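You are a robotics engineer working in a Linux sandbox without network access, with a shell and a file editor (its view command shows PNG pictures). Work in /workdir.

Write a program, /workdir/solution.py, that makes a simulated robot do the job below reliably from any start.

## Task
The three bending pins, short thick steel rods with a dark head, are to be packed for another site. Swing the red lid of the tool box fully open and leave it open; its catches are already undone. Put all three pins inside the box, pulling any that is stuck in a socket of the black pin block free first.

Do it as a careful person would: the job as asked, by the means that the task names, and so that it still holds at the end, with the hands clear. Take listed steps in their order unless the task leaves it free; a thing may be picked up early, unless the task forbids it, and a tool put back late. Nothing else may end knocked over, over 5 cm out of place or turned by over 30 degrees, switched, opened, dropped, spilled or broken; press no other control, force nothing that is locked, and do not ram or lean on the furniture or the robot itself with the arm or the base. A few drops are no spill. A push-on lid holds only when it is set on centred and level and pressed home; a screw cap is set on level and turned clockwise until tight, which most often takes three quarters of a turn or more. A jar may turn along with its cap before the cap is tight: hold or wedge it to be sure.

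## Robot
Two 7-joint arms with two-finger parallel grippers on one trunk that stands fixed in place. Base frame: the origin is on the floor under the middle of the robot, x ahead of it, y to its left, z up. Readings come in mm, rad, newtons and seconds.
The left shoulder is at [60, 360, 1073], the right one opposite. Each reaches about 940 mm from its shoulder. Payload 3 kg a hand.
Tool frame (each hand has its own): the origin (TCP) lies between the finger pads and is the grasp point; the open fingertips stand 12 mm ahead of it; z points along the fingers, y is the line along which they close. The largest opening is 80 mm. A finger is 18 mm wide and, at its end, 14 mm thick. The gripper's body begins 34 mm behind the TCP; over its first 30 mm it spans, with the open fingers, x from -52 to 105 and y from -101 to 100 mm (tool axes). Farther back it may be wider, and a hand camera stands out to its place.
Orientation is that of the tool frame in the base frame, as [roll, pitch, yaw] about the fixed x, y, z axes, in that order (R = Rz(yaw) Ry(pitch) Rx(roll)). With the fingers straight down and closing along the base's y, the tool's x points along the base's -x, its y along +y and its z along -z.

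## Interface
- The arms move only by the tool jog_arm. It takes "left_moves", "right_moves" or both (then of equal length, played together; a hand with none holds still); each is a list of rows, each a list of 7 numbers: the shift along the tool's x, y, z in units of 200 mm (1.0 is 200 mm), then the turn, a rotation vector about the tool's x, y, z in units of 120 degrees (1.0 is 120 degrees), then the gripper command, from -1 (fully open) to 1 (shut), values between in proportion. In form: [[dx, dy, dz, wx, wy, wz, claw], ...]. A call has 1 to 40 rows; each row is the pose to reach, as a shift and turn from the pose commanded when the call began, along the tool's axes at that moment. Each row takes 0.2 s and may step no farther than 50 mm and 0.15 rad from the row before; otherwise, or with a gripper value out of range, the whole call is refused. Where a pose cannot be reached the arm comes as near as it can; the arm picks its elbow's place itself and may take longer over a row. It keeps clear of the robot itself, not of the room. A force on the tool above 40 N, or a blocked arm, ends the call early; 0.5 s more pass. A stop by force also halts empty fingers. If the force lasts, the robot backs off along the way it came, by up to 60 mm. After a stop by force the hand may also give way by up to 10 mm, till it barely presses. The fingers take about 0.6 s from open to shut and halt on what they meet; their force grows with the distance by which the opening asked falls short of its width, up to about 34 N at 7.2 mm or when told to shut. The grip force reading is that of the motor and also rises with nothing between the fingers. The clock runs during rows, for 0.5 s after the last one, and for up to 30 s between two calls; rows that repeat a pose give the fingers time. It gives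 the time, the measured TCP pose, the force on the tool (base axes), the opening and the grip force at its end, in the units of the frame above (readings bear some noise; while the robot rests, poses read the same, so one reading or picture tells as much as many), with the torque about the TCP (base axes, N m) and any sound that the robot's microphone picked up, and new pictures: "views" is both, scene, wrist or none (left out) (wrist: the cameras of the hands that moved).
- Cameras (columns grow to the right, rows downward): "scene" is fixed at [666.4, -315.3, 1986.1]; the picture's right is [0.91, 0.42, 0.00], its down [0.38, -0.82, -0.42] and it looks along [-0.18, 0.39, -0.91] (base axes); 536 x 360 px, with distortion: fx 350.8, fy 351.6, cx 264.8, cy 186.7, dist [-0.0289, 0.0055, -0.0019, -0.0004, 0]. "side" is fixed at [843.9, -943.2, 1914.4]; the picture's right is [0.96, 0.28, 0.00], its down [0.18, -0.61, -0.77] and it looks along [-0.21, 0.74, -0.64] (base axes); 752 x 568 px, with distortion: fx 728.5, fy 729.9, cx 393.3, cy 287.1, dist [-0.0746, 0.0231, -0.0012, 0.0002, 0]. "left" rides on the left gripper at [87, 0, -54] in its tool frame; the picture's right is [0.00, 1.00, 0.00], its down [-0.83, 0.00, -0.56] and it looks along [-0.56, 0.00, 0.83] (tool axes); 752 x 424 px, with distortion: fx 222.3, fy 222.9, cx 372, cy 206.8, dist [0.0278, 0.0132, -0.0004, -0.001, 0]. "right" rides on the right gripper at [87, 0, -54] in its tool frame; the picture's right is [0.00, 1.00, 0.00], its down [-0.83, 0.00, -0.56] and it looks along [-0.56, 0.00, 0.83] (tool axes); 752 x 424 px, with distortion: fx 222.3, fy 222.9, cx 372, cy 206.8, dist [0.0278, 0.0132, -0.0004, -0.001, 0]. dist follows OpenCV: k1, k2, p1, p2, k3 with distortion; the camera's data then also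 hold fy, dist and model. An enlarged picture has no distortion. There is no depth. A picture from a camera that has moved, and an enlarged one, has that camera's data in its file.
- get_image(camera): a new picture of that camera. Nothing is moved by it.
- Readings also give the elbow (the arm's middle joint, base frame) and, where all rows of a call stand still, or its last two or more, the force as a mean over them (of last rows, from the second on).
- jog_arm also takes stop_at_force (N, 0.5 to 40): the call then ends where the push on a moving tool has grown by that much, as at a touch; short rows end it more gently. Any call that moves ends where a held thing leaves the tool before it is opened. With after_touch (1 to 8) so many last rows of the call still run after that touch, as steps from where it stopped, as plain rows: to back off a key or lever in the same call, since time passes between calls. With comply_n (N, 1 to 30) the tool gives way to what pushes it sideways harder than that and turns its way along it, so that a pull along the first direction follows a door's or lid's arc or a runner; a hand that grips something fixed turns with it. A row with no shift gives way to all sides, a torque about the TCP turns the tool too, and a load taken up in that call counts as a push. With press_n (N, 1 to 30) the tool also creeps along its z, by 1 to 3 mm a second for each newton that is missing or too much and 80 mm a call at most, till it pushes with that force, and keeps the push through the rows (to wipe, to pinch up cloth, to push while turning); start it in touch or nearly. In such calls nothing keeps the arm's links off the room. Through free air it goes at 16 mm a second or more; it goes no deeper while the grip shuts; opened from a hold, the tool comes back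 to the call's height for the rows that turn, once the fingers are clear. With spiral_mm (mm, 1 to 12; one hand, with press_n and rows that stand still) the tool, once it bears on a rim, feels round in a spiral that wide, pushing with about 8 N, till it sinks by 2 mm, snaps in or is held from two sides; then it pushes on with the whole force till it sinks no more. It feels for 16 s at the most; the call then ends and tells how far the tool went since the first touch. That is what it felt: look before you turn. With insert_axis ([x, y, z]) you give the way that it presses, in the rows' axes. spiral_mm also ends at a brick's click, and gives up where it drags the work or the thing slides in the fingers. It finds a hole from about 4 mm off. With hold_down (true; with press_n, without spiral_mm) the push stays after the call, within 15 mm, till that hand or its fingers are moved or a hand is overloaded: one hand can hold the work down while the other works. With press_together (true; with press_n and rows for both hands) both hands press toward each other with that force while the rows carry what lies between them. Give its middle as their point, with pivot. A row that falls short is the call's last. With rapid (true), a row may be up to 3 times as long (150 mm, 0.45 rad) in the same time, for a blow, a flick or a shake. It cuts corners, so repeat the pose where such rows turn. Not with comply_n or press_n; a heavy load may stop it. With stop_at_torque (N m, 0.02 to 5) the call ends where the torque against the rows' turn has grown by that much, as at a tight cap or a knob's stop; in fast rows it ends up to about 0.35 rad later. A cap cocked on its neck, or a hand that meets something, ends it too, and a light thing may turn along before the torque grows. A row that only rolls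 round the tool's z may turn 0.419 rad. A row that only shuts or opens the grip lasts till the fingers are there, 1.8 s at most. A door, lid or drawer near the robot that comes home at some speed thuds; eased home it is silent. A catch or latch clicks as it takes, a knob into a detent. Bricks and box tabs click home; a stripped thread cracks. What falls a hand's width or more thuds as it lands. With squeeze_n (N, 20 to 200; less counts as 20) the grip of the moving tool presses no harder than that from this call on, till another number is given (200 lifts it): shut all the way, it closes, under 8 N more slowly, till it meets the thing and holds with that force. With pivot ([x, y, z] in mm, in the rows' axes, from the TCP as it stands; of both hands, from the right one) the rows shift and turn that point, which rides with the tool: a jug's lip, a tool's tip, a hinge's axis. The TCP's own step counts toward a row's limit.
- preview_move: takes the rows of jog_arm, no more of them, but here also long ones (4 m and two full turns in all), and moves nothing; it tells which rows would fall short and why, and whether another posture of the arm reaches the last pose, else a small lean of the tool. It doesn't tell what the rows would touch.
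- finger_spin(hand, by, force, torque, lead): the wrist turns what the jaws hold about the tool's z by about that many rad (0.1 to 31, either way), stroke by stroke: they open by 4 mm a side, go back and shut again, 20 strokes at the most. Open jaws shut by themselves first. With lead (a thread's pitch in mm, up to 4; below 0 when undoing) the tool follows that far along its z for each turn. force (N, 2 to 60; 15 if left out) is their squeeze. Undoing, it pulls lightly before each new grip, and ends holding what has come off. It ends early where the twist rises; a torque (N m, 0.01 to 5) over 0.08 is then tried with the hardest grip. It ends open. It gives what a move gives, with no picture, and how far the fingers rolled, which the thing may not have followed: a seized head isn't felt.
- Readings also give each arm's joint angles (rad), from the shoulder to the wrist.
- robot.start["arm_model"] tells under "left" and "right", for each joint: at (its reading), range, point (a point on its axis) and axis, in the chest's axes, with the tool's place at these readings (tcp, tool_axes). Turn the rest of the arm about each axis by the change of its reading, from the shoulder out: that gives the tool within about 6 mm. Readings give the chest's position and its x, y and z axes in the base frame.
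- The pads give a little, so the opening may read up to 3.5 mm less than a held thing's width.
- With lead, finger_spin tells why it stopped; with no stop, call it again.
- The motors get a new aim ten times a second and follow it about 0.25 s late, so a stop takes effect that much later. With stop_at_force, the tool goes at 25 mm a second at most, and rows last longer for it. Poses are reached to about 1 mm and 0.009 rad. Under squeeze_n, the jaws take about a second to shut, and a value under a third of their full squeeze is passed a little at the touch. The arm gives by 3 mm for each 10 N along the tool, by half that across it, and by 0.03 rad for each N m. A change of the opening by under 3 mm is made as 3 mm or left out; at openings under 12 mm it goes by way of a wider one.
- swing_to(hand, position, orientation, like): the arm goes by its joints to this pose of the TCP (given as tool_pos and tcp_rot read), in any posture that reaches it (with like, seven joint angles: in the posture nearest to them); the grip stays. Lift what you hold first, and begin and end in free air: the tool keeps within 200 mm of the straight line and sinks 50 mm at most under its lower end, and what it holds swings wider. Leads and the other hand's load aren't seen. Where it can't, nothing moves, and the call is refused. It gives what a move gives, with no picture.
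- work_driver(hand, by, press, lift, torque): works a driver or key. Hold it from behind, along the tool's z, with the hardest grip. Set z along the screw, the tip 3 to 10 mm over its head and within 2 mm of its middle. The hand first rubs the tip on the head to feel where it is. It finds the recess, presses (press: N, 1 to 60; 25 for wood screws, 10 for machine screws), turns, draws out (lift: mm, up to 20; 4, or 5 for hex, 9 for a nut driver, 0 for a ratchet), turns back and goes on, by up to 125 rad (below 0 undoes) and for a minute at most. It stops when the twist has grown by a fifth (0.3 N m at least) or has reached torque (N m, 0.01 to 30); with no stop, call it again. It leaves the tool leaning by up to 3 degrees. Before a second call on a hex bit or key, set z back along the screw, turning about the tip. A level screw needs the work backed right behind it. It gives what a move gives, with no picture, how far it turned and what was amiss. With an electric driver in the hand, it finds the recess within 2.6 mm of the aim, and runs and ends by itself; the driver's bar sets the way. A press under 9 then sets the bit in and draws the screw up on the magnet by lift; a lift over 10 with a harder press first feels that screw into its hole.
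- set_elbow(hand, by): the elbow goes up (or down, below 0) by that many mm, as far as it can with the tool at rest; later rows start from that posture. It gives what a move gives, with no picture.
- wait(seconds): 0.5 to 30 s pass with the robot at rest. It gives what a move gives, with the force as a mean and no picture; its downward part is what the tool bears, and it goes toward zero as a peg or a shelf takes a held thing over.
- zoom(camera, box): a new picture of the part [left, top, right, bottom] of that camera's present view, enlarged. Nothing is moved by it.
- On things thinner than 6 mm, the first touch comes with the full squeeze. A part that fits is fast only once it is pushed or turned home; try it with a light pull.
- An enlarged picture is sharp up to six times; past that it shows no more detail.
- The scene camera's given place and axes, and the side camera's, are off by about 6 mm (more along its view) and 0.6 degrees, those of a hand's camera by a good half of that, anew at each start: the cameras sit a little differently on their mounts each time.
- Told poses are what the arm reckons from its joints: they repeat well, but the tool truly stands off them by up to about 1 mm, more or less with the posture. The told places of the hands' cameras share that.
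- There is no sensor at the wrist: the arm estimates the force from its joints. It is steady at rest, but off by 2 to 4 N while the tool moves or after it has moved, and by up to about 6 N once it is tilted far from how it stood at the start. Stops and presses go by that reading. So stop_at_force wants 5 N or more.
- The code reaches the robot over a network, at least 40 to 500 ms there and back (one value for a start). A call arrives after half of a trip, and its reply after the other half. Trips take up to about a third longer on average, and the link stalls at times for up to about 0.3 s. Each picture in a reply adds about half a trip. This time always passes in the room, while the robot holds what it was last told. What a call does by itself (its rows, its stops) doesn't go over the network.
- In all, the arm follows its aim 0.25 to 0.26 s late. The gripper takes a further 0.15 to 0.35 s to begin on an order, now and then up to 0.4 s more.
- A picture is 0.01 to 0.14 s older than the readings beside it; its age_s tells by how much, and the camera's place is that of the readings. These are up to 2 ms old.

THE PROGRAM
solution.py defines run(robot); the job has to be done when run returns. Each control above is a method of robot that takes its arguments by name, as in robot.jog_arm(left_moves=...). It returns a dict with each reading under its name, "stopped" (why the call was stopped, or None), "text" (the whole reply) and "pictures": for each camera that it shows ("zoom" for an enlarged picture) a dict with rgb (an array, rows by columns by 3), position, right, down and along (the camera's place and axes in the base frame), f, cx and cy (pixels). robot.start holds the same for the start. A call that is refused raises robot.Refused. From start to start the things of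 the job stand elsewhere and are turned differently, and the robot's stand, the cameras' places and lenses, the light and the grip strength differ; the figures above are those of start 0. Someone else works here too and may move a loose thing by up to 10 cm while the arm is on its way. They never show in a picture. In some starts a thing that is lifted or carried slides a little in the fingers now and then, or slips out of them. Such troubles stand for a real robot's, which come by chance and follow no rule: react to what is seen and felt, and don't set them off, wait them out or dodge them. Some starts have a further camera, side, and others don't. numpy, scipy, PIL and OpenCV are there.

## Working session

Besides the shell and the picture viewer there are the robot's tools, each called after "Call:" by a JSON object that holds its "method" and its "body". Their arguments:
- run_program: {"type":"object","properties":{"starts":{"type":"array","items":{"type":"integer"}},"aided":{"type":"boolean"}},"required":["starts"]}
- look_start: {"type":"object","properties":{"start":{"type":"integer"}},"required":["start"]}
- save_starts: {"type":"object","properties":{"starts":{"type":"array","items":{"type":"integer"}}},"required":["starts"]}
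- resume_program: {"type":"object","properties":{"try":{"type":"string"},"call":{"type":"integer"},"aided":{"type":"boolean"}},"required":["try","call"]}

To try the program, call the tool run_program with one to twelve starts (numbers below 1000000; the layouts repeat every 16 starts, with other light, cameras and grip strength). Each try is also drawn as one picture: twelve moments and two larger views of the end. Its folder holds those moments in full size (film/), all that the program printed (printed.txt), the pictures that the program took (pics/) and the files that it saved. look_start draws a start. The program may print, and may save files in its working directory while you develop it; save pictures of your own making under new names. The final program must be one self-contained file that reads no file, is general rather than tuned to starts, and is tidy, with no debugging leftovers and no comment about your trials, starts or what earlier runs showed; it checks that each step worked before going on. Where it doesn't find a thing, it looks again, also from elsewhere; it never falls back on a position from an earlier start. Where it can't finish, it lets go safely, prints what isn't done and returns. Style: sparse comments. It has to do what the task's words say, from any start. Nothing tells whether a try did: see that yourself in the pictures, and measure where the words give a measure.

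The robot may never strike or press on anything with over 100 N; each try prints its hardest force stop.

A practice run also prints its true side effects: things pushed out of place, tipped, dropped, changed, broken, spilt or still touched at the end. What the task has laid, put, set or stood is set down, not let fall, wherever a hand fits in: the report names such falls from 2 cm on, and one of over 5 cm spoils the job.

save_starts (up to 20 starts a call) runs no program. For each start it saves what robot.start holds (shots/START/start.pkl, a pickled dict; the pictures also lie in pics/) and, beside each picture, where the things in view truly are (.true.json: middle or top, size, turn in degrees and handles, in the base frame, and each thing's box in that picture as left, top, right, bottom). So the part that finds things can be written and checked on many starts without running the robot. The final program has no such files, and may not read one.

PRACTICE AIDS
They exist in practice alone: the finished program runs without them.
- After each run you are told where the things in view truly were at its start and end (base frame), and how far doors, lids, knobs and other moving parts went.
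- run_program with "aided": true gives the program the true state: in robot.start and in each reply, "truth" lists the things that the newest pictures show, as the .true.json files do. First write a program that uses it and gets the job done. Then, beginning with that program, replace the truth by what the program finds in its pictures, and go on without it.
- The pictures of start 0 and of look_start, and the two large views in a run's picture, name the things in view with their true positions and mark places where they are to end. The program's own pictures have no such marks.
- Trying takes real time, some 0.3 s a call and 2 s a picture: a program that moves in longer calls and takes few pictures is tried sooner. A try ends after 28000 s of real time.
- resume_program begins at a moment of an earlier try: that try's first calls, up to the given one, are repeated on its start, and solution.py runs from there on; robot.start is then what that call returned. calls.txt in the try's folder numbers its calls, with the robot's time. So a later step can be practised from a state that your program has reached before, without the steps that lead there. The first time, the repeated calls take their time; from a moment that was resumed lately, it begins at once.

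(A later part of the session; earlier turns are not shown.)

```bash
cd /workdir/dev; cat p2_opts.py p3_arm.py
```

```text
TAB_GRIP = TAB + [3.0, 0, 0]
PAD_CORNER = np.array([4.0, 0.0, 7.0])
NECK, HEAD = 28.0, 9.0
APPROACH_OPENING, RELEASE_OPENING = 42.0, 30.0
PIN_SPACING = 46.0


@dataclass
class Grip:
    """A pin in the pads: its end on the camera's side lies reach from the TCP and dips by slope."""
    slope: float
    reach: float
    head_first: bool = False

    def load(self):
        way = np.array([np.cos(self.slope), 0, np.sin(self.slope)])
        return [(*(way * t), 12) for t in np.linspace(self.reach - PIN_LENGTH + 10, self.reach - 10, 6)]

    def laid(self, spot, yaw):
        way = heading(yaw)
        end = spot + way * self.reach + Z * 11
        return Pin(end, -way) if self.head_first else Pin(end - way * PIN_LENGTH, way)


def is_pin_wide(opening):
    return 14 < opening < 29


def backed_off(pose, distance):
    return pose[0] - pose[1][:, 2] * distance, pose[1]


def raised(pose, height):
    return pose[0] + Z * height, pose[1]


def lid_swing(box, first_lean, last_lean, side, steps):
    """The pads pinch the tab's two ends with their leading corner, and the tab swivels between them."""
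    poses = []
    for t in np.linspace(box.lid / LID_OPEN, 1, steps):
        lean = first_lean + (last_lean - first_lean) * t
        frame = hand_frame(box.yaw + (np.pi if side > 0 else 0), lean * side)
        grip = replace(box, lid=t * LID_OPEN).on_lid(TAB_GRIP)
        poses.append((grip - frame @ (PAD_CORNER * [side, 1, 1]), frame))
    return poses


def lid_options(box):
    options = []
    for side, leans in ((1, (22, 30, 40)), (-1, (32, 40, 48))):
        for first in leans:
            for last in (60, 45, 30, 15, 0, -15):
                note = first * DEG, last * DEG, side
                swing = lid_swing(box, *note, 9)
                poses = [backed_off(swing[0], 90)] + swing + [backed_off(swing[-1], 40)]
                options.append((abs(first - 30) * 0.1 + abs(last - 5) * 0.1 + (side < 0) * 3, poses, note))
    return options


def pick_options(pin):
    """Poses: above, close above, grip, half lifted, lifted."""
    options = []
    if pin.upright:
        for yaw in np.arange(0, 360, 15) * DEG:
            for length, lean in ((NECK, 15), (NECK, 25), (NECK, 35), (NECK, 45), (HEAD, 20), (HEAD, 35)):
                grip = pin.at(length), hand_frame(yaw, -lean * DEG)
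                poses = [backed_off(grip, 80), backed_off(grip, 40), grip, raised(grip, 30), raised(grip, 55)]
                options.append((abs(lean - 25) * 0.15 + (length == HEAD) * 9, poses,
                                Grip((90 - lean) * DEG, PIN_LENGTH - length)))
        return options
    along = np.arctan2(pin.way[1], pin.way[0])
    for head_first in (False, True):
        for pitch in (0, 10, 20):
            for roll in (0, -12, 12):
                for reach in (60, 72, 50):
                    middle = pin.at(reach if head_first else PIN_LENGTH - reach)
                    grip = (middle + Z * (3 + 0.14 * pitch + 0.3 * abs(roll)),
                            hand_frame(along + np.pi * head_first, pitch * DEG, roll * DEG))
                    poses = [raised(grip, 110), raised(grip, 45), grip, raised(grip, 20), raised(grip, 50)]
                    options.append((pitch * 0.15 + abs(roll) * 0.6 + abs(reach - 60) * 0.15, poses,
                                    Grip(pitch * DEG, reach, head_first)))
    return options


def lay_poses(spot, yaw, roll, grip, height):
    """Lowers a held pin from over height till it lies level with the TCP over spot.

    A steep pin is set down on its end and swivels in the pads as the hand sinks.
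    """
    if grip.slope < 25 * DEG:
        pitch = max(grip.slope, 0)
        end = spot + Z * (FINGERTIP + 2.5 + 8 * pitch + 18 * abs(roll)), hand_frame(yaw, pitch, roll)
        return [raised(end, h) for h in (height + 45, *np.linspace(height * 0.8, 20, 4), 10, 0)]
    first = min(grip.slope, 48 * DEG)
    poses = []
    for t in np.linspace(0, 1, 5):
        dip = first + (3 * DEG - first) * t
        place = spot + heading(yaw) * grip.reach * (1 - np.cos(dip)) * 0.5
        place = place + Z * (grip.reach * np.sin(dip) + SHAFT_RADIUS * np.cos(dip) + 18 * abs(roll) * t)
        poses.append((place, hand_frame(yaw, (grip.slope - first) * (1 - t), roll)))
    return [raised(poses[0], height + 35), raised(poses[0], height / 2 + 10)] + poses


def gap_between(a, b):
    along = np.linspace(0, PIN_LENGTH, 12)[:, None]
    return np.linalg.norm(a.at(along)[:, None, :2] - b.at(along)[None, :, :2], axis=2).min()


def crowding(pin, others):
    return sum(max(0, PIN_SPACING - gap_between(pin, other)) for other in others)


def box_options(box, grip, taken, shoulder):
    """Places across the box, filled from the end nearest to the arm."""
    near = np.sign(box.local(shoulder)[1])
    places = []
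    for y in np.linspace(-84, 84, 22):
        for way in (1, -1):
            for skew, roll in ((0, 0), (0, -10), (0, 10), (-20, 0), (20, 0)):
                yaw = box.yaw + (way < 0) * np.pi + skew * DEG
                spot = box.on_body([-27 * way, y, FLOOR])
                laid = grip.laid(spot, yaw)
                cost = (84 - y * near) * 0.06 + abs(roll) * 0.5 + abs(skew) * 0.3 + 3 * crowding(laid, taken)
                places.append((cost, lay_poses(spot, yaw, roll * DEG, grip, RIM), laid))
    return places


def look_options(target, yaws, distance, elevations=(67, 55, 78)):
    """Hand poses whose camera has the target well clear of the fingers. yaws: (cost, yaw)."""
    options = []
    for cost, yaw in yaws:
        for rank, elevation in enumerate(np.array(elevations) * DEG):
            for scale in (1.0, 0.85, 1.15):
                frame = hand_frame(yaw, elevation - 67 * DEG)
                camera = target + distance * scale * (heading(yaw) * np.cos(elevation) + Z * np.sin(elevation))
                options.append((cost + 2 * rank + 15 * abs(scale - 1), [(camera - frame @ CAMERA, frame)], None))
    return options


class Arm:
    """Moves one arm, and knows its latest readings and how it holds a pin."""

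    def __init__(self, job, side):
        self.job, self.robot, self.side = job, job.robot, side
        self.chain = Chain(self.robot.start, side)
        self.camera = HandCamera(self.robot.start["pictures"][side])
        self.aim, self.claw = self.pose, -1.0
        self.grip, self.parked = None, False

    def reading(self, name):
        return np.array(self.job.reply[f"{self.side}_{name}"], float)

    @property
    def pose(self):
        return self.reading("tool_pos"), Rotation.from_euler("xyz", self.reading("tcp_rot")).as_matrix()

    @property
    def posture(self):
        return self.reading("joint angles")

    @property
    def opening(self):
        return float(self.reading("opening"))

    def view(self, reply=None):
        reply = reply or self.robot.get_image(camera=self.side)
        return self.camera.view(reply["pictures"][self.side], self.pose, self.opening)

    def is_at(self, pose, distance, angle=0.08):
        place, frame = self.pose
        return (np.linalg.norm(place - pose[0]) < distance
                and Rotation.from_matrix(frame.T @ pose[1]).magnitude() < angle)

    def arrived(self, reply, pose):
        self.job.reply = reply
        there = not reply["stopped"] and self.is_at(pose, 10)
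        self.aim = pose if there else self.pose
        if self.grip and not is_pin_wide(self.opening):
            self.grip = None
            self.job.note_lost_pin(self.pose[0])
        return there

    def jog(self, poses, step=25.0, **options):
        """Goes through the poses in straight lines; tells whether it got to the last one."""
        path, last = [], self.aim
        for pose in poses:
            angle = Rotation.from_matrix(last[1].T @ pose[1]).magnitude()
            n = int(max(np.linalg.norm(pose[0] - last[0]) / step, angle / min(0.12, step / 100))) + 1
            path += [blend(last, pose, (k + 1) / n) for k in range(n)]
            last = pose
        for first in range(0, len(path), 40):
            part = path[first:first + 40]
            place, frame = self.aim
            rows = [[*((p - place) @ frame / 200).tolist(),
                     *(Rotation.from_matrix(frame.T @ R).as_rotvec() / (120 * DEG)).tolist(), self.claw]
                    for p, R in part]
            if not self.arrived(self.robot.jog_arm(**{f"{self.side}_moves": rows}, **options), part[-1]):
                return False
        return True

    def set_fingers(self, opening, **options):
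        self.claw = float(np.clip(1 - opening / 40, -1, 1))
        self.jog([self.aim] * 5, **options)

    def swing(self, posture):
        """Goes by the joints, or else by the same poses in rows; tells whether it got there."""
        poses = list(zip(*self.chain.forward(np.linspace(self.posture, posture, 7)[1:])))
        place, frame = poses[-1]
        try:
            reply = self.robot.swing_to(hand=self.side, position=place.tolist(), like=posture.tolist(),
                                        orientation=Rotation.from_matrix(frame).as_euler("xyz").tolist())
        except self.robot.Refused:
            return self.jog(poses)
        return self.arrived(reply, poses[-1])

    def route(self, goal, room, hazard, rng):
        """Short hops to the goal along the least risky clear way, by two raised corners if need be."""
        chain, now, n = self.chain, self.posture, 500
        hand = chain.hand_spheres(self.opening, self.grip.load() if self.grip else ())
        share = np.sort(rng.choice([0, 0, 0.25, 0.5, 0.75, 1, 1], (n, 2)), axis=1)
        corners = now + (goal - now) * share.reshape(-1, 1)
        place, frame = chain.forward(corners)
        size = np.repeat(np.linspace(0, 1, n) ** 0.7, 2)[:, None]
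        place += rng.uniform([-240, -170, 0], [140, 170, 330], (2 * n, 3)) * size
        place[:, 2] = np.maximum(place[:, 2], np.repeat(room.bench + rng.uniform(-300, 480, n), 2))
        corners = chain.solve(corners, place, frame, 12)[0].reshape(n, 2, 7)
        corners[0] = now, goal
        ways = np.concatenate([np.tile(now, (n, 1, 1)), corners, np.tile(goal, (n, 1, 1))], axis=1)
        legs = (np.abs(np.diff(ways, axis=1)) * JOINT_WEIGHTS).max(2)
        coarse = np.linspace(ways[:, :-1], ways[:, 1:], 11, axis=2)[:, :, 1::2]
        risks = hazard(chain.forward(coarse.reshape(-1, 7))[0]).reshape(n, 3, -1).mean(2)
        order = np.argsort((risks * (legs + 0.2 * (legs > 0.004))).sum(1))
        ends = room.clearance(chain, np.array([now, goal]), hand)
        slack = min(0.05, chain.joint_room(now[None])[0] - 0.01)

        def is_clear(postures, wanted):
            from_ends = np.abs(postures[:, None] - [now, goal]).max(2)
            needed = np.minimum(wanted, (ends - 1 + 40 * from_ends).min(1))
            return (chain.joint_room(postures) > slack).all() and \
                (room.clearance(chain, postures, hand) >= needed).all()

        for wanted in (14, 6):
            for k in order:
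                if is_clear(coarse[k].reshape(-1, 7), wanted):
                    hops = [hop for a, b, leg in zip(ways[k], ways[k, 1:], legs[k]) if leg > 0.004
                            for hop in np.linspace(a, b, int(leg / 0.55) + 2)[1:]]
                    if all(is_clear(np.linspace(a, b, 13), wanted) for a, b in zip([now] + hops, hops)):
                        return hops
        return None
```

```bash
cd /workdir/dev; cat p5_job.py
```

```text
SURVEY = [(620, -330, 180), (600, -60, 180), (640, -200, -90), (560, 200, 180), (560, -520, 180), (560, 450, 180)]
TRUNK = solid([-90, 0, 1200], [110, 45, 500])
CLUTTER_HEIGHT = 270.0


class Job:
    def __init__(self, robot):
        self.robot, self.reply = robot, robot.start
        self.rng = np.random.default_rng(1)
        self.arms = [Arm(self, "right"), Arm(self, "left")]
        self.overviews = [arm.view(robot.start) for arm in self.arms]
        self.box = self.block = self.worktop = None
        self.loose, self.packed = [], []
        self.failed_picks, self.failed_lays, self.lost_at = [], [], []
        self.stock_taken = self.searched = False

    @property
    def bench(self):
        return self.box.origin[2] if self.box else BENCH

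    @property
    def holder(self):
        return next((arm for arm in self.arms if arm.grip), None)

    def other(self, arm):
        return self.arms[1 - self.arms.index(arm)]

    # Getting about

    def room(self, arm, box=None, without=None, alone=False):
        """Whatever stands behind the job's things counts as a wall."""
        things = [box or self.box, self.block] + [pin for pin in self.loose if pin is not without]
        solids = [part for thing in things if thing for part in thing.solids()]
        farthest = max([650] + [centre[0] + np.abs(axes[0]) @ half for centre, axes, half in solids])
        back = max(farthest + 30, self.block.origin[0] + 120) if self.block else farthest + 120
        solids += [TRUNK, solid([back + 500, 0, self.bench], [500, 2000, CLUTTER_HEIGHT]),
                   solid([back + 540, 0, 1200], [500, 2000, 1000])]
        other = self.other(arm)
        centres, radii = other.chain.spheres(other.posture[None], other.chain.hand_spheres(80)[0])
        return Room(self.bench, solids, (centres[0] + Z * 5000 * alone, radii))

    def hazard(self, places):
        """An empty hand keeps high over the clutter; a pin is carried low and over the bench."""
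        height = places[:, 2] - self.bench
        if not self.holder:
            return 1 + 3 * ramp(height, 260, 120)
        x, y, _ = self.box.local(places).T
        over_lid = ramp(np.maximum(np.abs(x + 170) - 70, np.abs(y) - BOX_HALF[1]), 50, 0)
        off_bench = ramp(self.worktop.margin(places), 110, 10) * ~self.box.covers(places)
        return 1 + height / 150 + 3 * over_lid + 15 * off_bench

    def plans(self, arm, options, rooms, opening, **how):
        if not options:
            return []
        return best_plans(arm.chain, options, rooms, arm.chain.hand_spheres(opening), self.rng, arm.posture, **how)

    def travel(self, arm, plans):
        """Swings to the first posture of the best plan that has a clear way, and gives that plan."""
        room, grip = self.room(arm), arm.grip
        for plan in plans:
            hops = arm.route(plan.postures[0], room, self.hazard, self.rng)
            if hops is None:
                continue
            arm.parked = False
            for hop in hops:
                there = arm.swing(hop)
                if grip:
                    self.check_hold(arm)
                if not there:
                    raise Trouble(f"the {arm.side} arm was stopped on its way")
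            return plan
        raise Trouble(f"the {arm.side} arm has no clear way")

    def park(self, arm):
        if not arm.parked:
            place = np.array([280.0, -470.0 * arm.chain.mirror, 1380.0])
            options = [(0, [(place, hand_frame(yaw * DEG))], None) for yaw in range(0, 360, 45)]
            self.travel(arm, self.plans(arm, options, self.room(arm), 80))
            arm.parked = True

    def look(self, target, yaws, distance):
        options = look_options(target, yaws, distance)
        arms = sorted(self.arms, key=lambda arm: np.linalg.norm(arm.chain.point[0] - target) + 120 * arm.parked)
        for arm in [self.holder] if self.holder else arms:
            if self.plans(arm, options, self.room(arm, alone=True), 80):
                self.park(self.other(arm))
                self.travel(arm, self.plans(arm, options, self.room(arm), 80))
                if not arm.grip and arm.opening < 75:
                    arm.set_fingers(80)
                return arm.view()
        raise Trouble("no arm can look there")

    def look_at_box(self, from_behind=False):
        box = self.box
        yaws = [(abs(k) * 0.1, box.yaw + np.pi * from_behind + k * DEG) for k in (0, -25, 25, -50, 50)]
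        yaws += [(cost + 12, yaw + np.pi) for cost, yaw in yaws]
        if box.lid:
            return self.look(box.on_body([-20, 0, RIM]), yaws, 360)
        return self.look(box.on_body([20, 0, LID_TOP]), yaws, 280)

    def look_over_bench(self, places):
        """Gives a picture of each place that an arm can look at."""
        for x, y, yaw in places:
            yaws = [(abs(k) * 0.15, (yaw + k) * DEG) for k in (0, -20, 20, -45, 45)]
            try:
                yield self.look(np.array([x, y, self.bench]), yaws, 430)
            except Trouble as trouble:
                print("Skipping a look:", trouble)

    # Finding things

    def place_box(self, box):
        if self.box:
            self.packed = [Pin(box.on_body(self.box.local(pin.top)), box.axes @ self.box.axes.T @ pin.way)
                           for pin in self.packed]
        self.box = box

    def find_box(self):
        """Gives a near picture of the box; searches the bench if it is not where it was."""
        self.box = self.box or spot_box(self.overviews, self.bench)
        if self.box and not self.block:
            self.block = spot_block(self.overviews, self.box)
        elsewhere = self.look_over_bench(SURVEY[::-1])
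        for _ in SURVEY:
            box = None
            if self.box:
                view = self.look_at_box()
                if box := refind_box(view, self.box):
                    self.place_box(box)
                    return view
                box = spot_box([view], self.bench)
            if not box and (view := next(elsewhere, None)):
                box = spot_box([view], self.bench)
            if box:
                self.place_box(box)
        raise Trouble("the tool box was not found")

    def take_stock(self):
        view = self.find_box()
        if not self.worktop:
            self.overviews.append(view)
        if self.box.lid == LID_OPEN and not self.holder:
            seen = packed_pins([view], self.box)
            if len(seen) < len(self.packed):
                seen = max(seen, packed_pins([self.look_at_box(from_behind=True)], self.box), key=len)
            self.packed = seen
        self.stock_taken = True

    def find_pins(self):
        views = []
        places = [(*place[:2], yaw) for place in self.lost_at for yaw in (180, -90, 90)]
        for view in self.look_over_bench(places + SURVEY):
            views.append(view)
            if len(views) >= 2:
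                self.loose = self.pins_seen(views)
                if len(self.loose) + len(self.packed) >= PINS:
                    break
        if not self.worktop:
            self.worktop = Worktop(self.overviews + views, self.box, self.loose)
        self.lost_at, self.searched = [], True

    def pins_seen(self, views):
        if not self.worktop or not self.block:
            self.block = spot_block(views, self.box) or self.block
        standing = standing_pins(views, self.box, self.block) if self.block else []
        screens = self.box.screens() + [part for thing in [self.block] + standing if thing for part in thing.solids()]
        lying = lying_pins(views, screens, BENCH_MIDDLE + Z * (self.bench + 11), BENCH_HALF)
        return standing + [pin for pin in lying if not self.block or pin.middle[0] < self.block.origin[0] + 110]

    def note_lost_pin(self, place):
        self.lost_at = [place]
        self.stock_taken = self.searched = False

    # The lid

    def lid_plans(self, arm, **how):
        angles = [self.box.lid, *np.linspace(self.box.lid, LID_OPEN, 9), LID_OPEN]
        rooms = [self.room(arm, replace(self.box, lid=angle), **how) for angle in angles]
        return self.plans(arm, lid_options(self.box), rooms, 80, with_fingers=False, tries=24)

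    def open_lid(self):
        arm = max(self.arms, key=lambda one: best_score(self.lid_plans(one, alone=True)))
        self.park(self.other(arm))
        plan = self.travel(arm, self.lid_plans(arm))
        self.stock_taken = False
        try:
            if arm.opening < 78:
                arm.set_fingers(80)
            swing = self.reach_for_tab(arm, plan.note)
            arm.set_fingers(0, squeeze_n=20)
            for first in range(1, len(swing), 7):
                if abs(arm.opening - 2 * TAB_HALF[1]) > 5:
                    raise Trouble("the tab is not in the fingers")
                if not arm.jog(swing[first:first + 7], 13, stop_at_force=25):
                    self.ease_lid_down(arm, swing)
            self.box = replace(self.box, lid=LID_OPEN)
        finally:
            arm.set_fingers(80)
            arm.jog([backed_off(arm.aim, 40 if self.box.lid == LID_OPEN else 90)])

    def reach_for_tab(self, arm, leans):
        for stops in ([60], [30, 0]):
            box, share = fit([arm.view()], self.box, 12, turns=())
            if share < 0.35 or np.linalg.norm(box.origin - self.box.origin) > 10:
                raise Trouble("the tab is not where it was")
            self.box = box
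            swing = lid_swing(box, *leans, 36)
            if not arm.jog([backed_off(swing[0], distance) for distance in stops], 10, stop_at_force=10):
                raise Trouble("the hand met something on its way to the tab")
        return swing

    def ease_lid_down(self, arm, swing):
        """After a stop short of the lid's end of travel, goes back the way the hand came."""
        reached = np.argmin([np.linalg.norm(place - arm.aim[0]) for place, _ in swing])
        if reached < len(swing) - 3:
            if abs(arm.opening - 2 * TAB_HALF[1]) < 5:
                arm.jog(swing[reached::-1], 13, stop_at_force=25)
            raise Trouble("the lid did not follow")

    # The pins

    def check_hold(self, arm):
        if not arm.grip:
            raise Trouble("the pin slipped out of the fingers")

    def pick_plans(self, arm, pin, **how):
        return self.plans(arm, pick_options(pin), self.room(arm, without=pin, **how), APPROACH_OPENING)

    def box_plans(self, arm, grip, **how):
        options = box_options(self.box, grip, self.packed + self.failed_lays, arm.chain.point[0])
        return self.plans(arm, options, self.room(arm, **how), RELEASE_OPENING, tries=8)

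    def bench_places(self, grip, pin=None):
        """Ways to lay a pin on bare wood in front of the block: TCP, yaw and the laid pin."""
        others = [other for other in self.loose + self.failed_lays if other is not pin]
        taken = self.box.screens() + [part for thing in others + [self.block] if thing for part in thing.solids()]
        spots = self.worktop.spots[distance_to(self.worktop.spots + Z * 20, taken) > 80]
        spots = spots[spots[:, 0] < (self.block.origin[0] - 40 if self.block else np.inf)]
        return [(place := spot - heading(yaw) * (grip.reach - PIN_LENGTH / 2), yaw, grip.laid(place, yaw))
                for spot in spots for yaw in np.arange(0, 360, 45) * DEG]

    def relay_plans(self, arm, grip, pin=None):
        """Places on the bench from which the arm that best reaches into the box can take the pin."""
        level = Grip(0.0, PIN_LENGTH / 2)
        packer = max(self.arms, key=lambda one: best_score(self.box_plans(one, level, alone=True)))
        places = self.bench_places(grip, pin)
        options = [(0, pick_options(laid)[0][1], k) for k, (_, _, laid) in enumerate(places)]
        takes = self.plans(packer, options, self.room(packer, without=pin, alone=True), APPROACH_OPENING,
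                           tries=4, keep=300)
        scores = {plan.note: plan.score for plan in takes[::-1]}
        options = [(8 * ramp(self.worktop.margin(places[k][2].middle), 200, 80) - score,
                    lay_poses(*places[k][:2], 0, grip, 50), places[k][2]) for k, score in scores.items()]
        return self.plans(arm, options, self.room(arm, without=pin, alone=True), RELEASE_OPENING)

    def lay_plans(self, arm, grip, pin=None, **how):
        """Into the box if there is room to spare, else onto the bench to be gripped anew."""
        lays = self.box_plans(arm, grip, **how)
        yield from (plan for plan in lays if plan.gap > 7)
        yield from self.relay_plans(arm, grip, pin)
        yield from (plan for plan in lays if plan.gap <= 7)

    def choose_pin(self):
        """The arm and the pin that are easiest, best without a hand-over by way of the bench."""
        choices = []
        for arm in self.arms:
            picks = []
            for pin in self.loose:
                failures = sum(tried is arm and np.linalg.norm(place - pin.middle) < 20
                               for tried, place in self.failed_picks)
                picks += [(plan.score - 80 * failures, plan.note, pin)
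                          for plan in self.pick_plans(arm, pin, alone=True)[:1]]
            for score, grip, pin in sorted(picks, key=lambda pick: -pick[0]):
                if lay := next(self.lay_plans(arm, grip, pin, alone=True), None):
                    choices.append((score + 100 * self.box.covers(lay.note.middle), arm, pin))
                    break
        if not choices:
            raise Trouble("no pin can be taken to the box")
        return max(choices, key=lambda choice: choice[0])[1:]

    def pick(self, arm, pin):
        self.failed_picks.append((arm, pin.middle))
        self.park(self.other(arm))
        plan = self.travel(arm, self.pick_plans(arm, pin))
        arm.set_fingers(APPROACH_OPENING)
        self.loose = [other for other in self.loose if other is not pin]
        poses, self.searched = plan.poses, False
        try:
            for stage in (1, 2):
                poses = self.aim_at_pin(arm, pin, plan)
                if not arm.jog(poses[1:stage + 1], 10, stop_at_force=12) and not arm.is_at(poses[2], 5):
                    raise Trouble("the hand met something on its way to the pin")
            arm.set_fingers(0, squeeze_n=200)
            if not is_pin_wide(arm.opening):
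                raise Trouble("the fingers missed the pin")
            arm.grip = plan.note
            self.pull_free(arm, poses[2:])
        except Trouble:
            arm.grip = None
            arm.set_fingers(APPROACH_OPENING)
            arm.jog([poses[1], poses[0]] if arm.is_at(poses[2], 30) else [poses[0]])
            raise
        self.failed_picks.pop()

    def aim_at_pin(self, arm, pin, plan):
        """The plan's poses, put right by a picture from close by."""
        seen = refind_pin(arm.view(), pin, self.box, self.block)
        if seen is None or any(np.linalg.norm(seen.middle - other.middle) < 20 for other in self.loose):
            raise Trouble("the pin is not where it was")
        shift, sine = seen.middle - pin.middle, np.cross(pin.way, seen.way)[2] * np.sign(pin.way @ seen.way)
        if np.linalg.norm(np.cross(shift, pin.way)) > 14 or np.linalg.norm(shift) > 25 or abs(sine) > 0.17:
            self.loose.append(seen)
            raise Trouble("the pin has been moved")
        spin = turn(Z, sine)
        return [(seen.middle + spin @ (place - pin.middle), spin @ frame) for place, frame in plan.poses]

    def pull_free(self, arm, poses):
        """Lifts the pin straight up, and twists it to and fro if it sticks."""
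        for twist in (0, 10, -10, 15, -15):
            way = [(place, turn(Z, twist * DEG) @ frame) for place, frame in poses[1:]]
            if twist:
                arm.jog([(arm.aim[0] + Z * 4, way[0][1])], 4)
            arm.jog([pose for pose in way if pose[0][2] > arm.aim[0][2]], 6, stop_at_force=34)
            self.check_hold(arm)
            if arm.is_at(way[-1], 9):
                return
        arm.jog([poses[0]], 6, stop_at_force=15)
        raise Trouble("the pin did not come free")

    def lay(self, arm, plans):
        plan = self.travel(arm, plans)
        in_box = self.box.covers(plan.note.middle)
        if in_box:
            view = arm.view()
            box, share = best_fit([fit([view], self.box, reach) for reach in (12, 110)])
            if share < 0.45 or np.linalg.norm(box.origin - self.box.origin) > 12:
                self.stock_taken = False
                raise Trouble("the box is not where it was")
        try:
            down = arm.jog(plan.poses[1:], 8, stop_at_force=25)
            self.check_hold(arm)
            if not down and not arm.is_at(plan.poses[-1], 16, 0.3):
                self.failed_lays.append(plan.note)
                raise Trouble("the pin met something on its way down")
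            arm.grip = None
            arm.set_fingers(RELEASE_OPENING + 4 * (arm.opening > 22))
        finally:
            arm.jog([raised(arm.aim, plan.poses[0][0][2] - arm.aim[0][2])], 15)
        self.failed_lays = []
        self.check_laid(arm.view(), plan.note, in_box)

    def check_laid(self, view, pin, in_box):
        if not in_box:
            self.loose.append(refind_pin(view, pin, self.box, self.block) or pin)
            return
        near = [seen for seen in packed_pins([view], self.box) if np.linalg.norm(seen.middle - pin.middle) < 30]
        self.packed.append(pin)
        self.stock_taken = bool(near and self.loose)

    # The whole

    def next_step(self):
        """Does what is due; gives False when nothing is left that could be done."""
        if not self.stock_taken:
            self.take_stock()
        elif self.holder:
            self.lay(self.holder, self.lay_plans(self.holder, self.holder.grip))
        elif len(self.loose) + len(self.packed) < PINS and not self.searched:
            self.find_pins()
        elif self.box.lid < LID_OPEN:
            self.open_lid()
        elif self.loose:
            self.pick(*self.choose_pin())
        else:
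            return False
        return True

    def let_go(self, arm):
        options = [(np.linalg.norm(place - arm.aim[0]) * 0.05, lay_poses(place, yaw, 0, arm.grip, 50), laid)
                   for place, yaw, laid in self.bench_places(arm.grip)]
        self.lay(arm, self.plans(arm, options, self.room(arm), RELEASE_OPENING, tries=4))

    def attempt(self, step, *arguments):
        """Gives the step's result, or None if it ran into trouble."""
        try:
            return step(*arguments)
        except (Trouble, self.robot.Refused) as trouble:
            print("Trouble:", trouble)
            return None

    def do(self):
        setbacks = 0
        for _ in range(70):
            going = self.attempt(self.next_step)
            setbacks += going is None
            if going is False or setbacks >= 16:
                break
        for _ in range(3):
            if self.holder:
                self.attempt(self.let_go, self.holder)
        for arm in self.arms * 2:
            if not arm.grip:
                self.attempt(self.park, arm)
        self.report()

    def report(self):
        undone = []
        if not self.box or self.box.lid < LID_OPEN:
            undone.append("the lid is not open")
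        if len(self.packed) < PINS:
            undone.append(f"only {len(self.packed)} of the {PINS} pins are in the box")
        if not all(arm.parked for arm in self.arms):
            undone.append("the hands are not clear")
        print("Not done: " + "; ".join(undone) if undone else "Done: the lid is open and the pins are in the box")


def run(robot):
    Job(robot).do()
```

```bash
cd /workdir/dev; cat p4a_view.py p4b_find.py
```

```text
def ramp(values, zero, one):
    return np.clip((values - zero) / (one - zero), 0, 1)


def tints(rgb):
    """Red over green and green over blue as log ratios, and the brightness."""
    rgb = rgb.astype(np.float32)
    logs = np.log(cv2.GaussianBlur(rgb, (0, 0), 0.6) + 4)
    return logs[..., 0] - logs[..., 1], logs[..., 1] - logs[..., 2], rgb.max(2)


def wood_colour(rgb):
    colours = np.stack(tints(rgb), -1).reshape(-1, 3)
    red, warm, value = colours.T
    wooden = (red > 0) & (red < 0.28) & (warm > 0.13) & (warm < 0.38) & (value > 70)
    return np.median(colours[wooden], axis=0) if wooden.mean() > 0.01 else np.array([0.12, 0.22, 165])


def first_hit(origin, points, solids):
    """Where the lines of sight enter a solid, as a share of the way to the points."""
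    first = np.full(points.shape[:-1], np.inf)
    for centre, axes, half in solids:
        start, way = (origin - centre) @ axes, (points - origin) @ axes + 1e-9
        a, b = (-half - start) / way, (half - start) / way
        near, far = np.minimum(a, b).max(-1), np.maximum(a, b).min(-1)
        first = np.where((near < far) & (far > 0), np.minimum(first, near), first)
    return first


class View:
    """A picture with its camera, and how red, dark and wooden each pixel looks."""

    def __init__(self, picture, wood):
        self.axes = np.column_stack([picture[name] for name in ("right", "down", "along")])
        self.place = np.array(picture["position"], float)
        self.focal = np.array([picture["f"], picture.get("fy", picture["f"])])
        self.centre = np.array([picture["cx"], picture["cy"]])
        self.dist = np.array(picture.get("dist", np.zeros(5)), float)
        self.size = np.array(picture["rgb"].shape[1::-1])
        self.opening = None
        red, warm, value = tints(picture["rgb"])
        red, warm, value = red - wood[0], warm - wood[1], value / wood[2]
        wooden = ramp(warm, -0.15, -0.04) * ramp(warm, 0.3, 0.2) * ramp(red, 0.4, 0.25) * ramp(value, 0.25, 0.45)
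        self.maps = {"red": ramp(red, 0.2, 0.75) * ramp(warm - 0.3 * red, 0.1, -0.05),
                     "dark": ramp(value, 0.75, 0.3), "wood": wooden, "not wood": 1 - wooden,
                     "light": np.log(value + 0.05)}

    def project(self, points):
        """Pixels of the points, and which of them are in the picture and clear of the fingers."""
        local = (points - self.place) @ self.axes
        x, y = np.clip(np.moveaxis(local[..., :2] / np.maximum(local[..., 2:], 1), -1, 0), -3, 3)
        k1, k2, p1, p2, k3 = self.dist
        r = x * x + y * y
        gain = 1 + r * (k1 + r * (k2 + r * k3))
        pixels = self.centre + self.focal * np.stack([x * gain + 2 * p1 * x * y + p2 * (r + 2 * x * x),
                                                      y * gain + 2 * p2 * x * y + p1 * (r + 2 * y * y)], -1)
        seen = (local[..., 2] > 20) & (r < 4) & (pixels > 1).all(-1) & (pixels < self.size - 2).all(-1)
        if self.opening is not None:
            beside = np.abs(x) * 93 - self.opening / 2
            seen &= (y < 0.27) | (y < 0.78) & ((beside < -6) | (beside > 85 * y - 4))
        return pixels, seen

    def sample(self, name, points):
        pixels, seen = self.project(points)
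        values = ndimage.map_coordinates(self.maps[name], np.moveaxis(pixels[..., ::-1], -1, 0),
                                         order=1, mode="nearest")
        return values, seen

    def along(self, corners, inside, spacing):
        """Points along a line of corners, with the normals that point away from inside as seen here."""
        edges = np.diff(corners, axis=0)
        ends = np.concatenate([[0], np.cumsum(np.linalg.norm(edges, axis=1))])
        marks = np.arange(spacing / 2, ends[-1], spacing)
        k = np.searchsorted(ends, marks) - 1
        points = corners[k] + unit(edges[k]) * (marks - ends[k])[:, None]
        normals = unit(np.cross(edges[k], points - self.place) + 1e-9)
        return points, normals * np.sign(((points - inside) * normals).sum(1, keepdims=True))

    def outline(self, cloud, spacing):
        """The rim of a convex part, as seen here."""
        middle = cloud.mean(0)
        toward = unit(middle - self.place)
        side = unit(np.cross(toward, [0.6, 0.8, 0.01]))
        local = (cloud - self.place) @ np.column_stack([side, np.cross(toward, side), toward])
        flat = 1000 * local[:, :2] / np.maximum(local[:, 2:], 5)
        hull = cv2.convexHull(flat.astype(np.float32), returnPoints=False).ravel()
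        return self.along(cloud[np.append(hull, hull[0])], middle, spacing)

    def contrasts(self, name, points, normals, reach, blur, screens=()):
        """How strongly a look ends at 41 offsets along each normal, within twice reach; and which are seen."""
        offsets = np.linspace(-2.8, 2.8, 57)[:, None] * reach
        values, seen = self.sample(name, points[:, None] + normals[:, None] * offsets)
        width = 10 * blur / reach
        fall = ndimage.gaussian_filter1d(values, width, order=1, mode="nearest") * width * -2.5
        seen = ndimage.minimum_filter1d(seen, 5) & (first_hit(self.place, points, screens) > 1)[:, None]
        return (np.clip(fall, 0, 1) * seen)[:, 8:-8], seen[:, 28]


def fit(views, thing, reach, shifts=(X, Y), turns=(Z,), screens=()):
    """Moves a thing till its outline lies on the pictures' edges; gives it and the share that does."""
    count = len(shifts) + len(turns)
    steps = {4: 5, 5: 3}.get(count, 8)
    grid = np.stack(np.meshgrid(*[np.linspace(-1, 1, 2 * steps + 1)] * count), -1).reshape(-1, count)
    while True:
        blur = max(0.8 * reach / steps, 0.8)
        rows = [(*view.contrasts(name, points, normals, reach, blur, screens), points, normals)
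                for view in views for name, (points, normals) in thing.edges(view)]
        contrasts, seen, points, normals = (np.concatenate(column) for column in zip(*rows))
        if seen.sum() < 8:
            return thing, 0.0
        contrasts, points, normals = contrasts[seen], points[seen], normals[seen]
        radius = np.linalg.norm(points - thing.middle, axis=1).max()
        moves = np.array([[*way, 0, 0, 0] for way in shifts] + [[0, 0, 0, *axis / radius] for axis in turns])
        levers = np.hstack([normals, np.cross(points - thing.middle, normals)]) @ moves.T
        score = -0.002 * len(points) * (grid ** 2).sum(1)
        for lever, contrast in zip(levers, contrasts):
            score += np.interp(grid @ lever, np.linspace(-2, 2, 41), contrast)
        motion = reach * grid[score.argmax()] @ moves
        thing = thing.moved(motion[:3], motion[3:])
        if reach < 2.1:
            return thing, float((contrasts.max(1) > 0.2).mean())
        reach = max(2, reach * min(0.55, 2.2 / steps))


@dataclass
class Pads:
    """The edges of the dark pads against the pale fingers, which show where a hand's camera really sits."""
    middle: np.ndarray
    frame: np.ndarray
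    opening: float

    def moved(self, shift, spin):
        return Pads(self.middle + shift, turn(spin, 1) @ self.frame, self.opening)

    def edges(self, view):
        for side in (-1, 1):
            corners = self.middle + (PAD_EDGE + Y * self.opening / 2) * [1, side, 1] @ self.frame.T
            yield "dark", view.along(corners, corners.mean(0), 1.0)


class HandCamera:
    """Places a hand's pictures by the tool's pose and by what they show of the pads."""

    def __init__(self, picture):
        self.wood = wood_colour(picture["rgb"])
        self.mounts = []

    def view(self, picture, pose, opening):
        place, frame = pose
        view = View(picture, self.wood)
        if opening > 70:
            pads, _ = fit([view], Pads(place, frame, opening), 12, view.axes.T, ())
            pads, share = fit([view], pads, 2, view.axes.T, [view.axes[:, 2]])
            if share > 0.8:
                self.mounts.append(np.vstack([view.place - pads.middle, view.axes.T]) @ pads.frame)
        if self.mounts:
            mount = np.median(self.mounts, axis=0) @ frame.T
            view.place, view.axes = place + mount[0], mount[1:].T
        view.opening = opening
        return view


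class TopView:
    """What several pictures show of one level, on a grid. Patterns are rows of look, weight and area."""
    STEP = 3.0

    def __init__(self, views, centre, half, screens=(), yaw=0.0):
        x, y = np.meshgrid(*[np.arange(-h, h + 1, self.STEP) for h in half], indexing="ij")
        self.points, self.yaw = centre + np.stack([x, y, 0 * x], -1) @ turn(Z, yaw).T, yaw
        self.views, self.weights, self.layers = views, [], {}
        for view in views:
            seen = view.project(self.points)[1] & (first_hit(view.place, self.points, screens) > 1)
            distance = np.linalg.norm(self.points - view.place, axis=-1)
            self.weights.append(seen * ((view.place[2] - centre[2]) / distance) ** 3 * 400 / distance)
        self.known = sum(self.weights) > 0

    def layer(self, name):
        """The mean look in each cell, and a half where no picture shows it."""
        if name not in self.layers:
            total = sum(view.sample(name, self.points)[0] * w for view, w in zip(self.views, self.weights))
            self.layers[name] = ((total + 5e-7) / (sum(self.weights) + 1e-6)).astype(np.float32)
        return self.layers[name]

    def search(self, pattern, angles, count, apart):
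        """The best places for a pattern: score, point and heading."""
        x, y = np.mgrid[-36:37, -36:37] * self.STEP
        best, bearing = np.full(self.known.shape, -np.inf), np.zeros(self.known.shape)
        for angle in angles:
            along, across = x * np.cos(angle) + y * np.sin(angle), np.abs(y * np.cos(angle) - x * np.sin(angle))
            kernels = {}
            for name, weight, start, end, inner, outer in pattern:
                area = ramp(np.minimum(along - start, end - along), -1.5, 1.5) * (across >= inner) \
                    * ramp(outer - across, -1.5, 1.5)
                kernels[name] = kernels.get(name, 0) + weight * area / area.sum()
            score = sum(cv2.filter2D(self.layer(name) - 0.5, -1, kernel, borderType=cv2.BORDER_CONSTANT)
                        for name, kernel in kernels.items())
            bearing[score > best] = angle
            best = np.maximum(best, score)
        found = []
        for _ in range(count):
            cell = np.unravel_index(best.argmax(), best.shape)
            found.append((best[cell], self.points[cell], self.yaw + bearing[cell]))
            offset = (self.points - self.points[cell]) @ turn(Z, found[-1][2])
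            best[(np.abs(offset[..., :2]) < apart).all(-1)] = -np.inf
        return found


BLOCK_PATTERN = [("dark", 1, -68, 68, 0, 20), ("wood", 0.6, -75, 75, 45, 60),
                 ("wood", 0.2, 88, 104, 0, 25), ("wood", 0.2, -104, -88, 0, 25)]
PIN_PATTERN = [("wood", -1, -40, 54, 0, 6), ("wood", 1, -55, 55, 14, 22), ("wood", 0.3, 64, 74, 0, 8),
               ("dark", 0.8, -55, -44, 0, 8), ("dark", -0.3, -35, 54, 0, 6)]
PACKED_PATTERN = [("light", 1, -46, 46, 0, 7), ("light", -1, -46, 46, 12, 19)]
BENCH_MIDDLE, BENCH_HALF = np.array([650.0, 0.0, 0.0]), (400, 750)


def mean_look(views, name, points, screens=()):
    """The mean look of the points in each picture that shows most of them."""
    looks = []
    for view in views:
        values, seen = view.sample(name, points)
        seen &= first_hit(view.place, points, screens) > 1
        if seen.mean() > 0.6:
            looks.append(values[seen].mean())
    return looks


def large_patches(mask, share):
    """The patches of a mask that have at least this share of the largest one's area."""
    labels, _ = ndimage.label(mask)
    areas = np.bincount(labels[mask], minlength=1)
    return mask & (areas[labels] >= share * areas.max())


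def best_fit(fits):
    return max(fits, key=lambda item: item[1], default=(None, 0))


def tab_evidence(views, box):
    """Above 0 where the pictures show a tab at this lid's front, below 0 where they show none."""
    x, y = np.meshgrid(np.arange(109, 124, 2.0), [-70, -60, -50, -24, -8, 8, 24, 50, 60, 70])
    points = box.on_lid(np.stack([x, y, 0 * x + TAB[2]], -1))
    total = 0.0
    for view in views:
        red, seen = view.sample("red", points)
        front, _, height = box.local(view.place) - TAB
        if seen.all() and -0.1 * height < front < 2 * height:
            total += (red[3:7].mean(0) - red[np.r_[:3, 7:10]].mean(0)).max() - 0.25
    return total


def facing_right_way(views, box):
    if box.lid:
        return box
    return max(box, box.moved(np.zeros(3), Z * np.pi), key=lambda way: tab_evidence(views, way))


def spot_box(views, bench):
    """The box, shut or open, from the largest red patch; None if no lid fits it."""
    found = []
    for lid in (0.0, LID_OPEN):
        middle = Box(np.zeros(3), 0.0, lid).on_lid(Z * (LID_TOP - 15))
        top = TopView(views, BENCH_MIDDLE + Z * (bench + middle[2]), BENCH_HALF)
        patch = top.points[large_patches(top.layer("red") > 0.6, 1.0)]
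        if len(patch) < 100:
            continue
        centre, (length, width), angle = cv2.minAreaRect(patch[:, :2].astype(np.float32))
        for yaw in (angle + 90 * (length > width) + np.array([0, 180])) * DEG:
            origin = np.array([*centre, bench]) - heading(yaw) * middle[0]
            found.append(fit(views, Box(origin, yaw, lid), 60))
    box, share = best_fit(found)
    if box and len(views) > 1:
        lifted, better = fit(views, box, 50, (X, Y, Z))
        if abs(lifted.origin[2] - bench) > 10 and better > share + 0.15:
            box, share = lifted, better
    return facing_right_way(views, box) if share > 0.45 else None


def refind_box(view, guess):
    """The box near where it was, with its lid at any angle; None if the picture doesn't bear that out."""
    box, share = fit([view], guess, 30)
    if share < 0.72:
        others = [fit([view], replace(guess, lid=angle), 12) for angle in np.linspace(0, LID_OPEN, 22)]
        box, share = best_fit([(box, share), fit([view], guess, 110)] + others)
    return facing_right_way([view], box) if share > 0.6 else None


def spot_block(views, box):
    screens = box.screens()
    top = TopView(views, BENCH_MIDDLE + Z * (box.origin[2] + 12), BENCH_HALF, screens)
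    found = []
    for score, place, yaw in top.search(BLOCK_PATTERN, np.arange(0, 180, 10) * DEG, 4, 60):
        block, share = fit(views, Block(place - Z * 12, yaw), 20, screens=screens)
        found.append((block, score + 2 * share))
    block, score = best_fit(found)
    return block if score > 1.3 else None


def is_standing(views, pin, screens):
    """Every picture is dark where the head would be, and most show steel just over the socket."""
    head = mean_look(views, "dark", rod(pin.at(3), pin.at(HEAD_LENGTH - 3), 5), screens)
    shaft = mean_look(views, "dark", rod(pin.at(60), pin.at(72), 4), screens)
    return min(head, default=0) > 0.4 and np.median(shaft or 0) < 0.85


def standing_pins(views, box, block):
    pins = [Pin(socket + Z * (BLOCK_PLATE + PIN_LENGTH), -Z) for socket in block.sockets()]
    return [pin for pin in pins if is_standing(views, pin, box.screens())]


def lying_pins(views, screens, centre, half):
    """Steel rods with a dark end on the wood, the clearest first."""
    found = []
    for score, place, yaw in TopView(views, centre, half, screens).search(
            PIN_PATTERN, np.arange(0, 360, 7.5) * DEG, 7, (70, 16)):
        if score > 1:
            pin, share = fit(views, Pin(place - heading(yaw) * PIN_LENGTH / 2, heading(yaw)), 8, screens=screens)
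            red = mean_look(views, "red", rod(pin.at(60), pin.at(PIN_LENGTH - 5), 4), screens)
            if share > 0.55 and score + share > 1.85 and min(red, default=0) < 0.4:
                found.append((score + share, pin))
    return distinct([pin for _, pin in sorted(found, key=lambda item: -item[0])])


def packed_pins(views, box):
    """Bright streaks on the dark floor of the box."""
    top = TopView(views, box.on_body(Z * (FLOOR + 14)), np.array(BOX_HALF) - WALL - 3, box.solids(), box.yaw)
    top.layers["light"] = np.where(top.known, top.layer("light") - np.median(top.layer("light")) + 0.5, 0.5)
    streaks = top.search(PACKED_PATTERN, np.arange(0, 180, 5) * DEG, PINS, (85, 15))
    return distinct([Pin(place - heading(yaw) * PIN_LENGTH / 2 - Z * 3, heading(yaw))
                     for score, place, yaw in streaks if score > 0.56])


def distinct(pins):
    return [pin for k, pin in enumerate(pins)
            if all(distance_to(pin.middle, other.solids()) > 3 for other in pins[:k])]


@dataclass
class Socketed:
    """A standing pin together with its block, whose long edges steady the fit."""
    pin: Pin
    block: Block

    @property
    def middle(self):
        return self.pin.middle

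    def moved(self, shift, spin):
        return Socketed(self.pin.moved(shift, spin), self.block.moved(shift, spin))

    def edges(self, view):
        return [*self.pin.edges(view), *self.block.edges(view)]


def refind_pin(view, pin, box, block):
    """The pin as seen from close by, or None."""
    screens = box.screens()
    if pin.upright:
        found, share = fit([view], Socketed(pin, block), 10, turns=(), screens=screens)
        return found.pin if share > 0.3 and is_standing([view], found.pin, screens) else None
    near = lying_pins([view], screens + (block.solids() if block else []), pin.middle, (170, 170))
    return min(near, key=lambda other: np.linalg.norm(other.middle - pin.middle), default=None)


class Worktop:
    """How far the bench reaches, and the bare spots on it."""

    def __init__(self, views, box, pins):
        solids = [part for pin in pins for part in pin.solids()]
        top = TopView(views, BENCH_MIDDLE + Z * box.origin[2], BENCH_HALF, box.screens() + solids)
        wood = (top.layer("wood") > 0.75) | (distance_to(top.points, solids) < 20)
        wood = large_patches(ndimage.binary_closing(wood, iterations=3), 0.2)
        centre, size, angle = cv2.minAreaRect(top.points[wood][:, :2].astype(np.float32))
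        self.extent = solid([*centre, 0], [size[0] / 2, size[1] / 2, 1e4], turn(Z, angle * DEG))
        bare = ndimage.distance_transform_edt(wood) * top.STEP > 80
        self.spots = top.points[::10, ::10][bare[::10, ::10]]

    def margin(self, points):
        return -distance_to(points, [self.extent])
```

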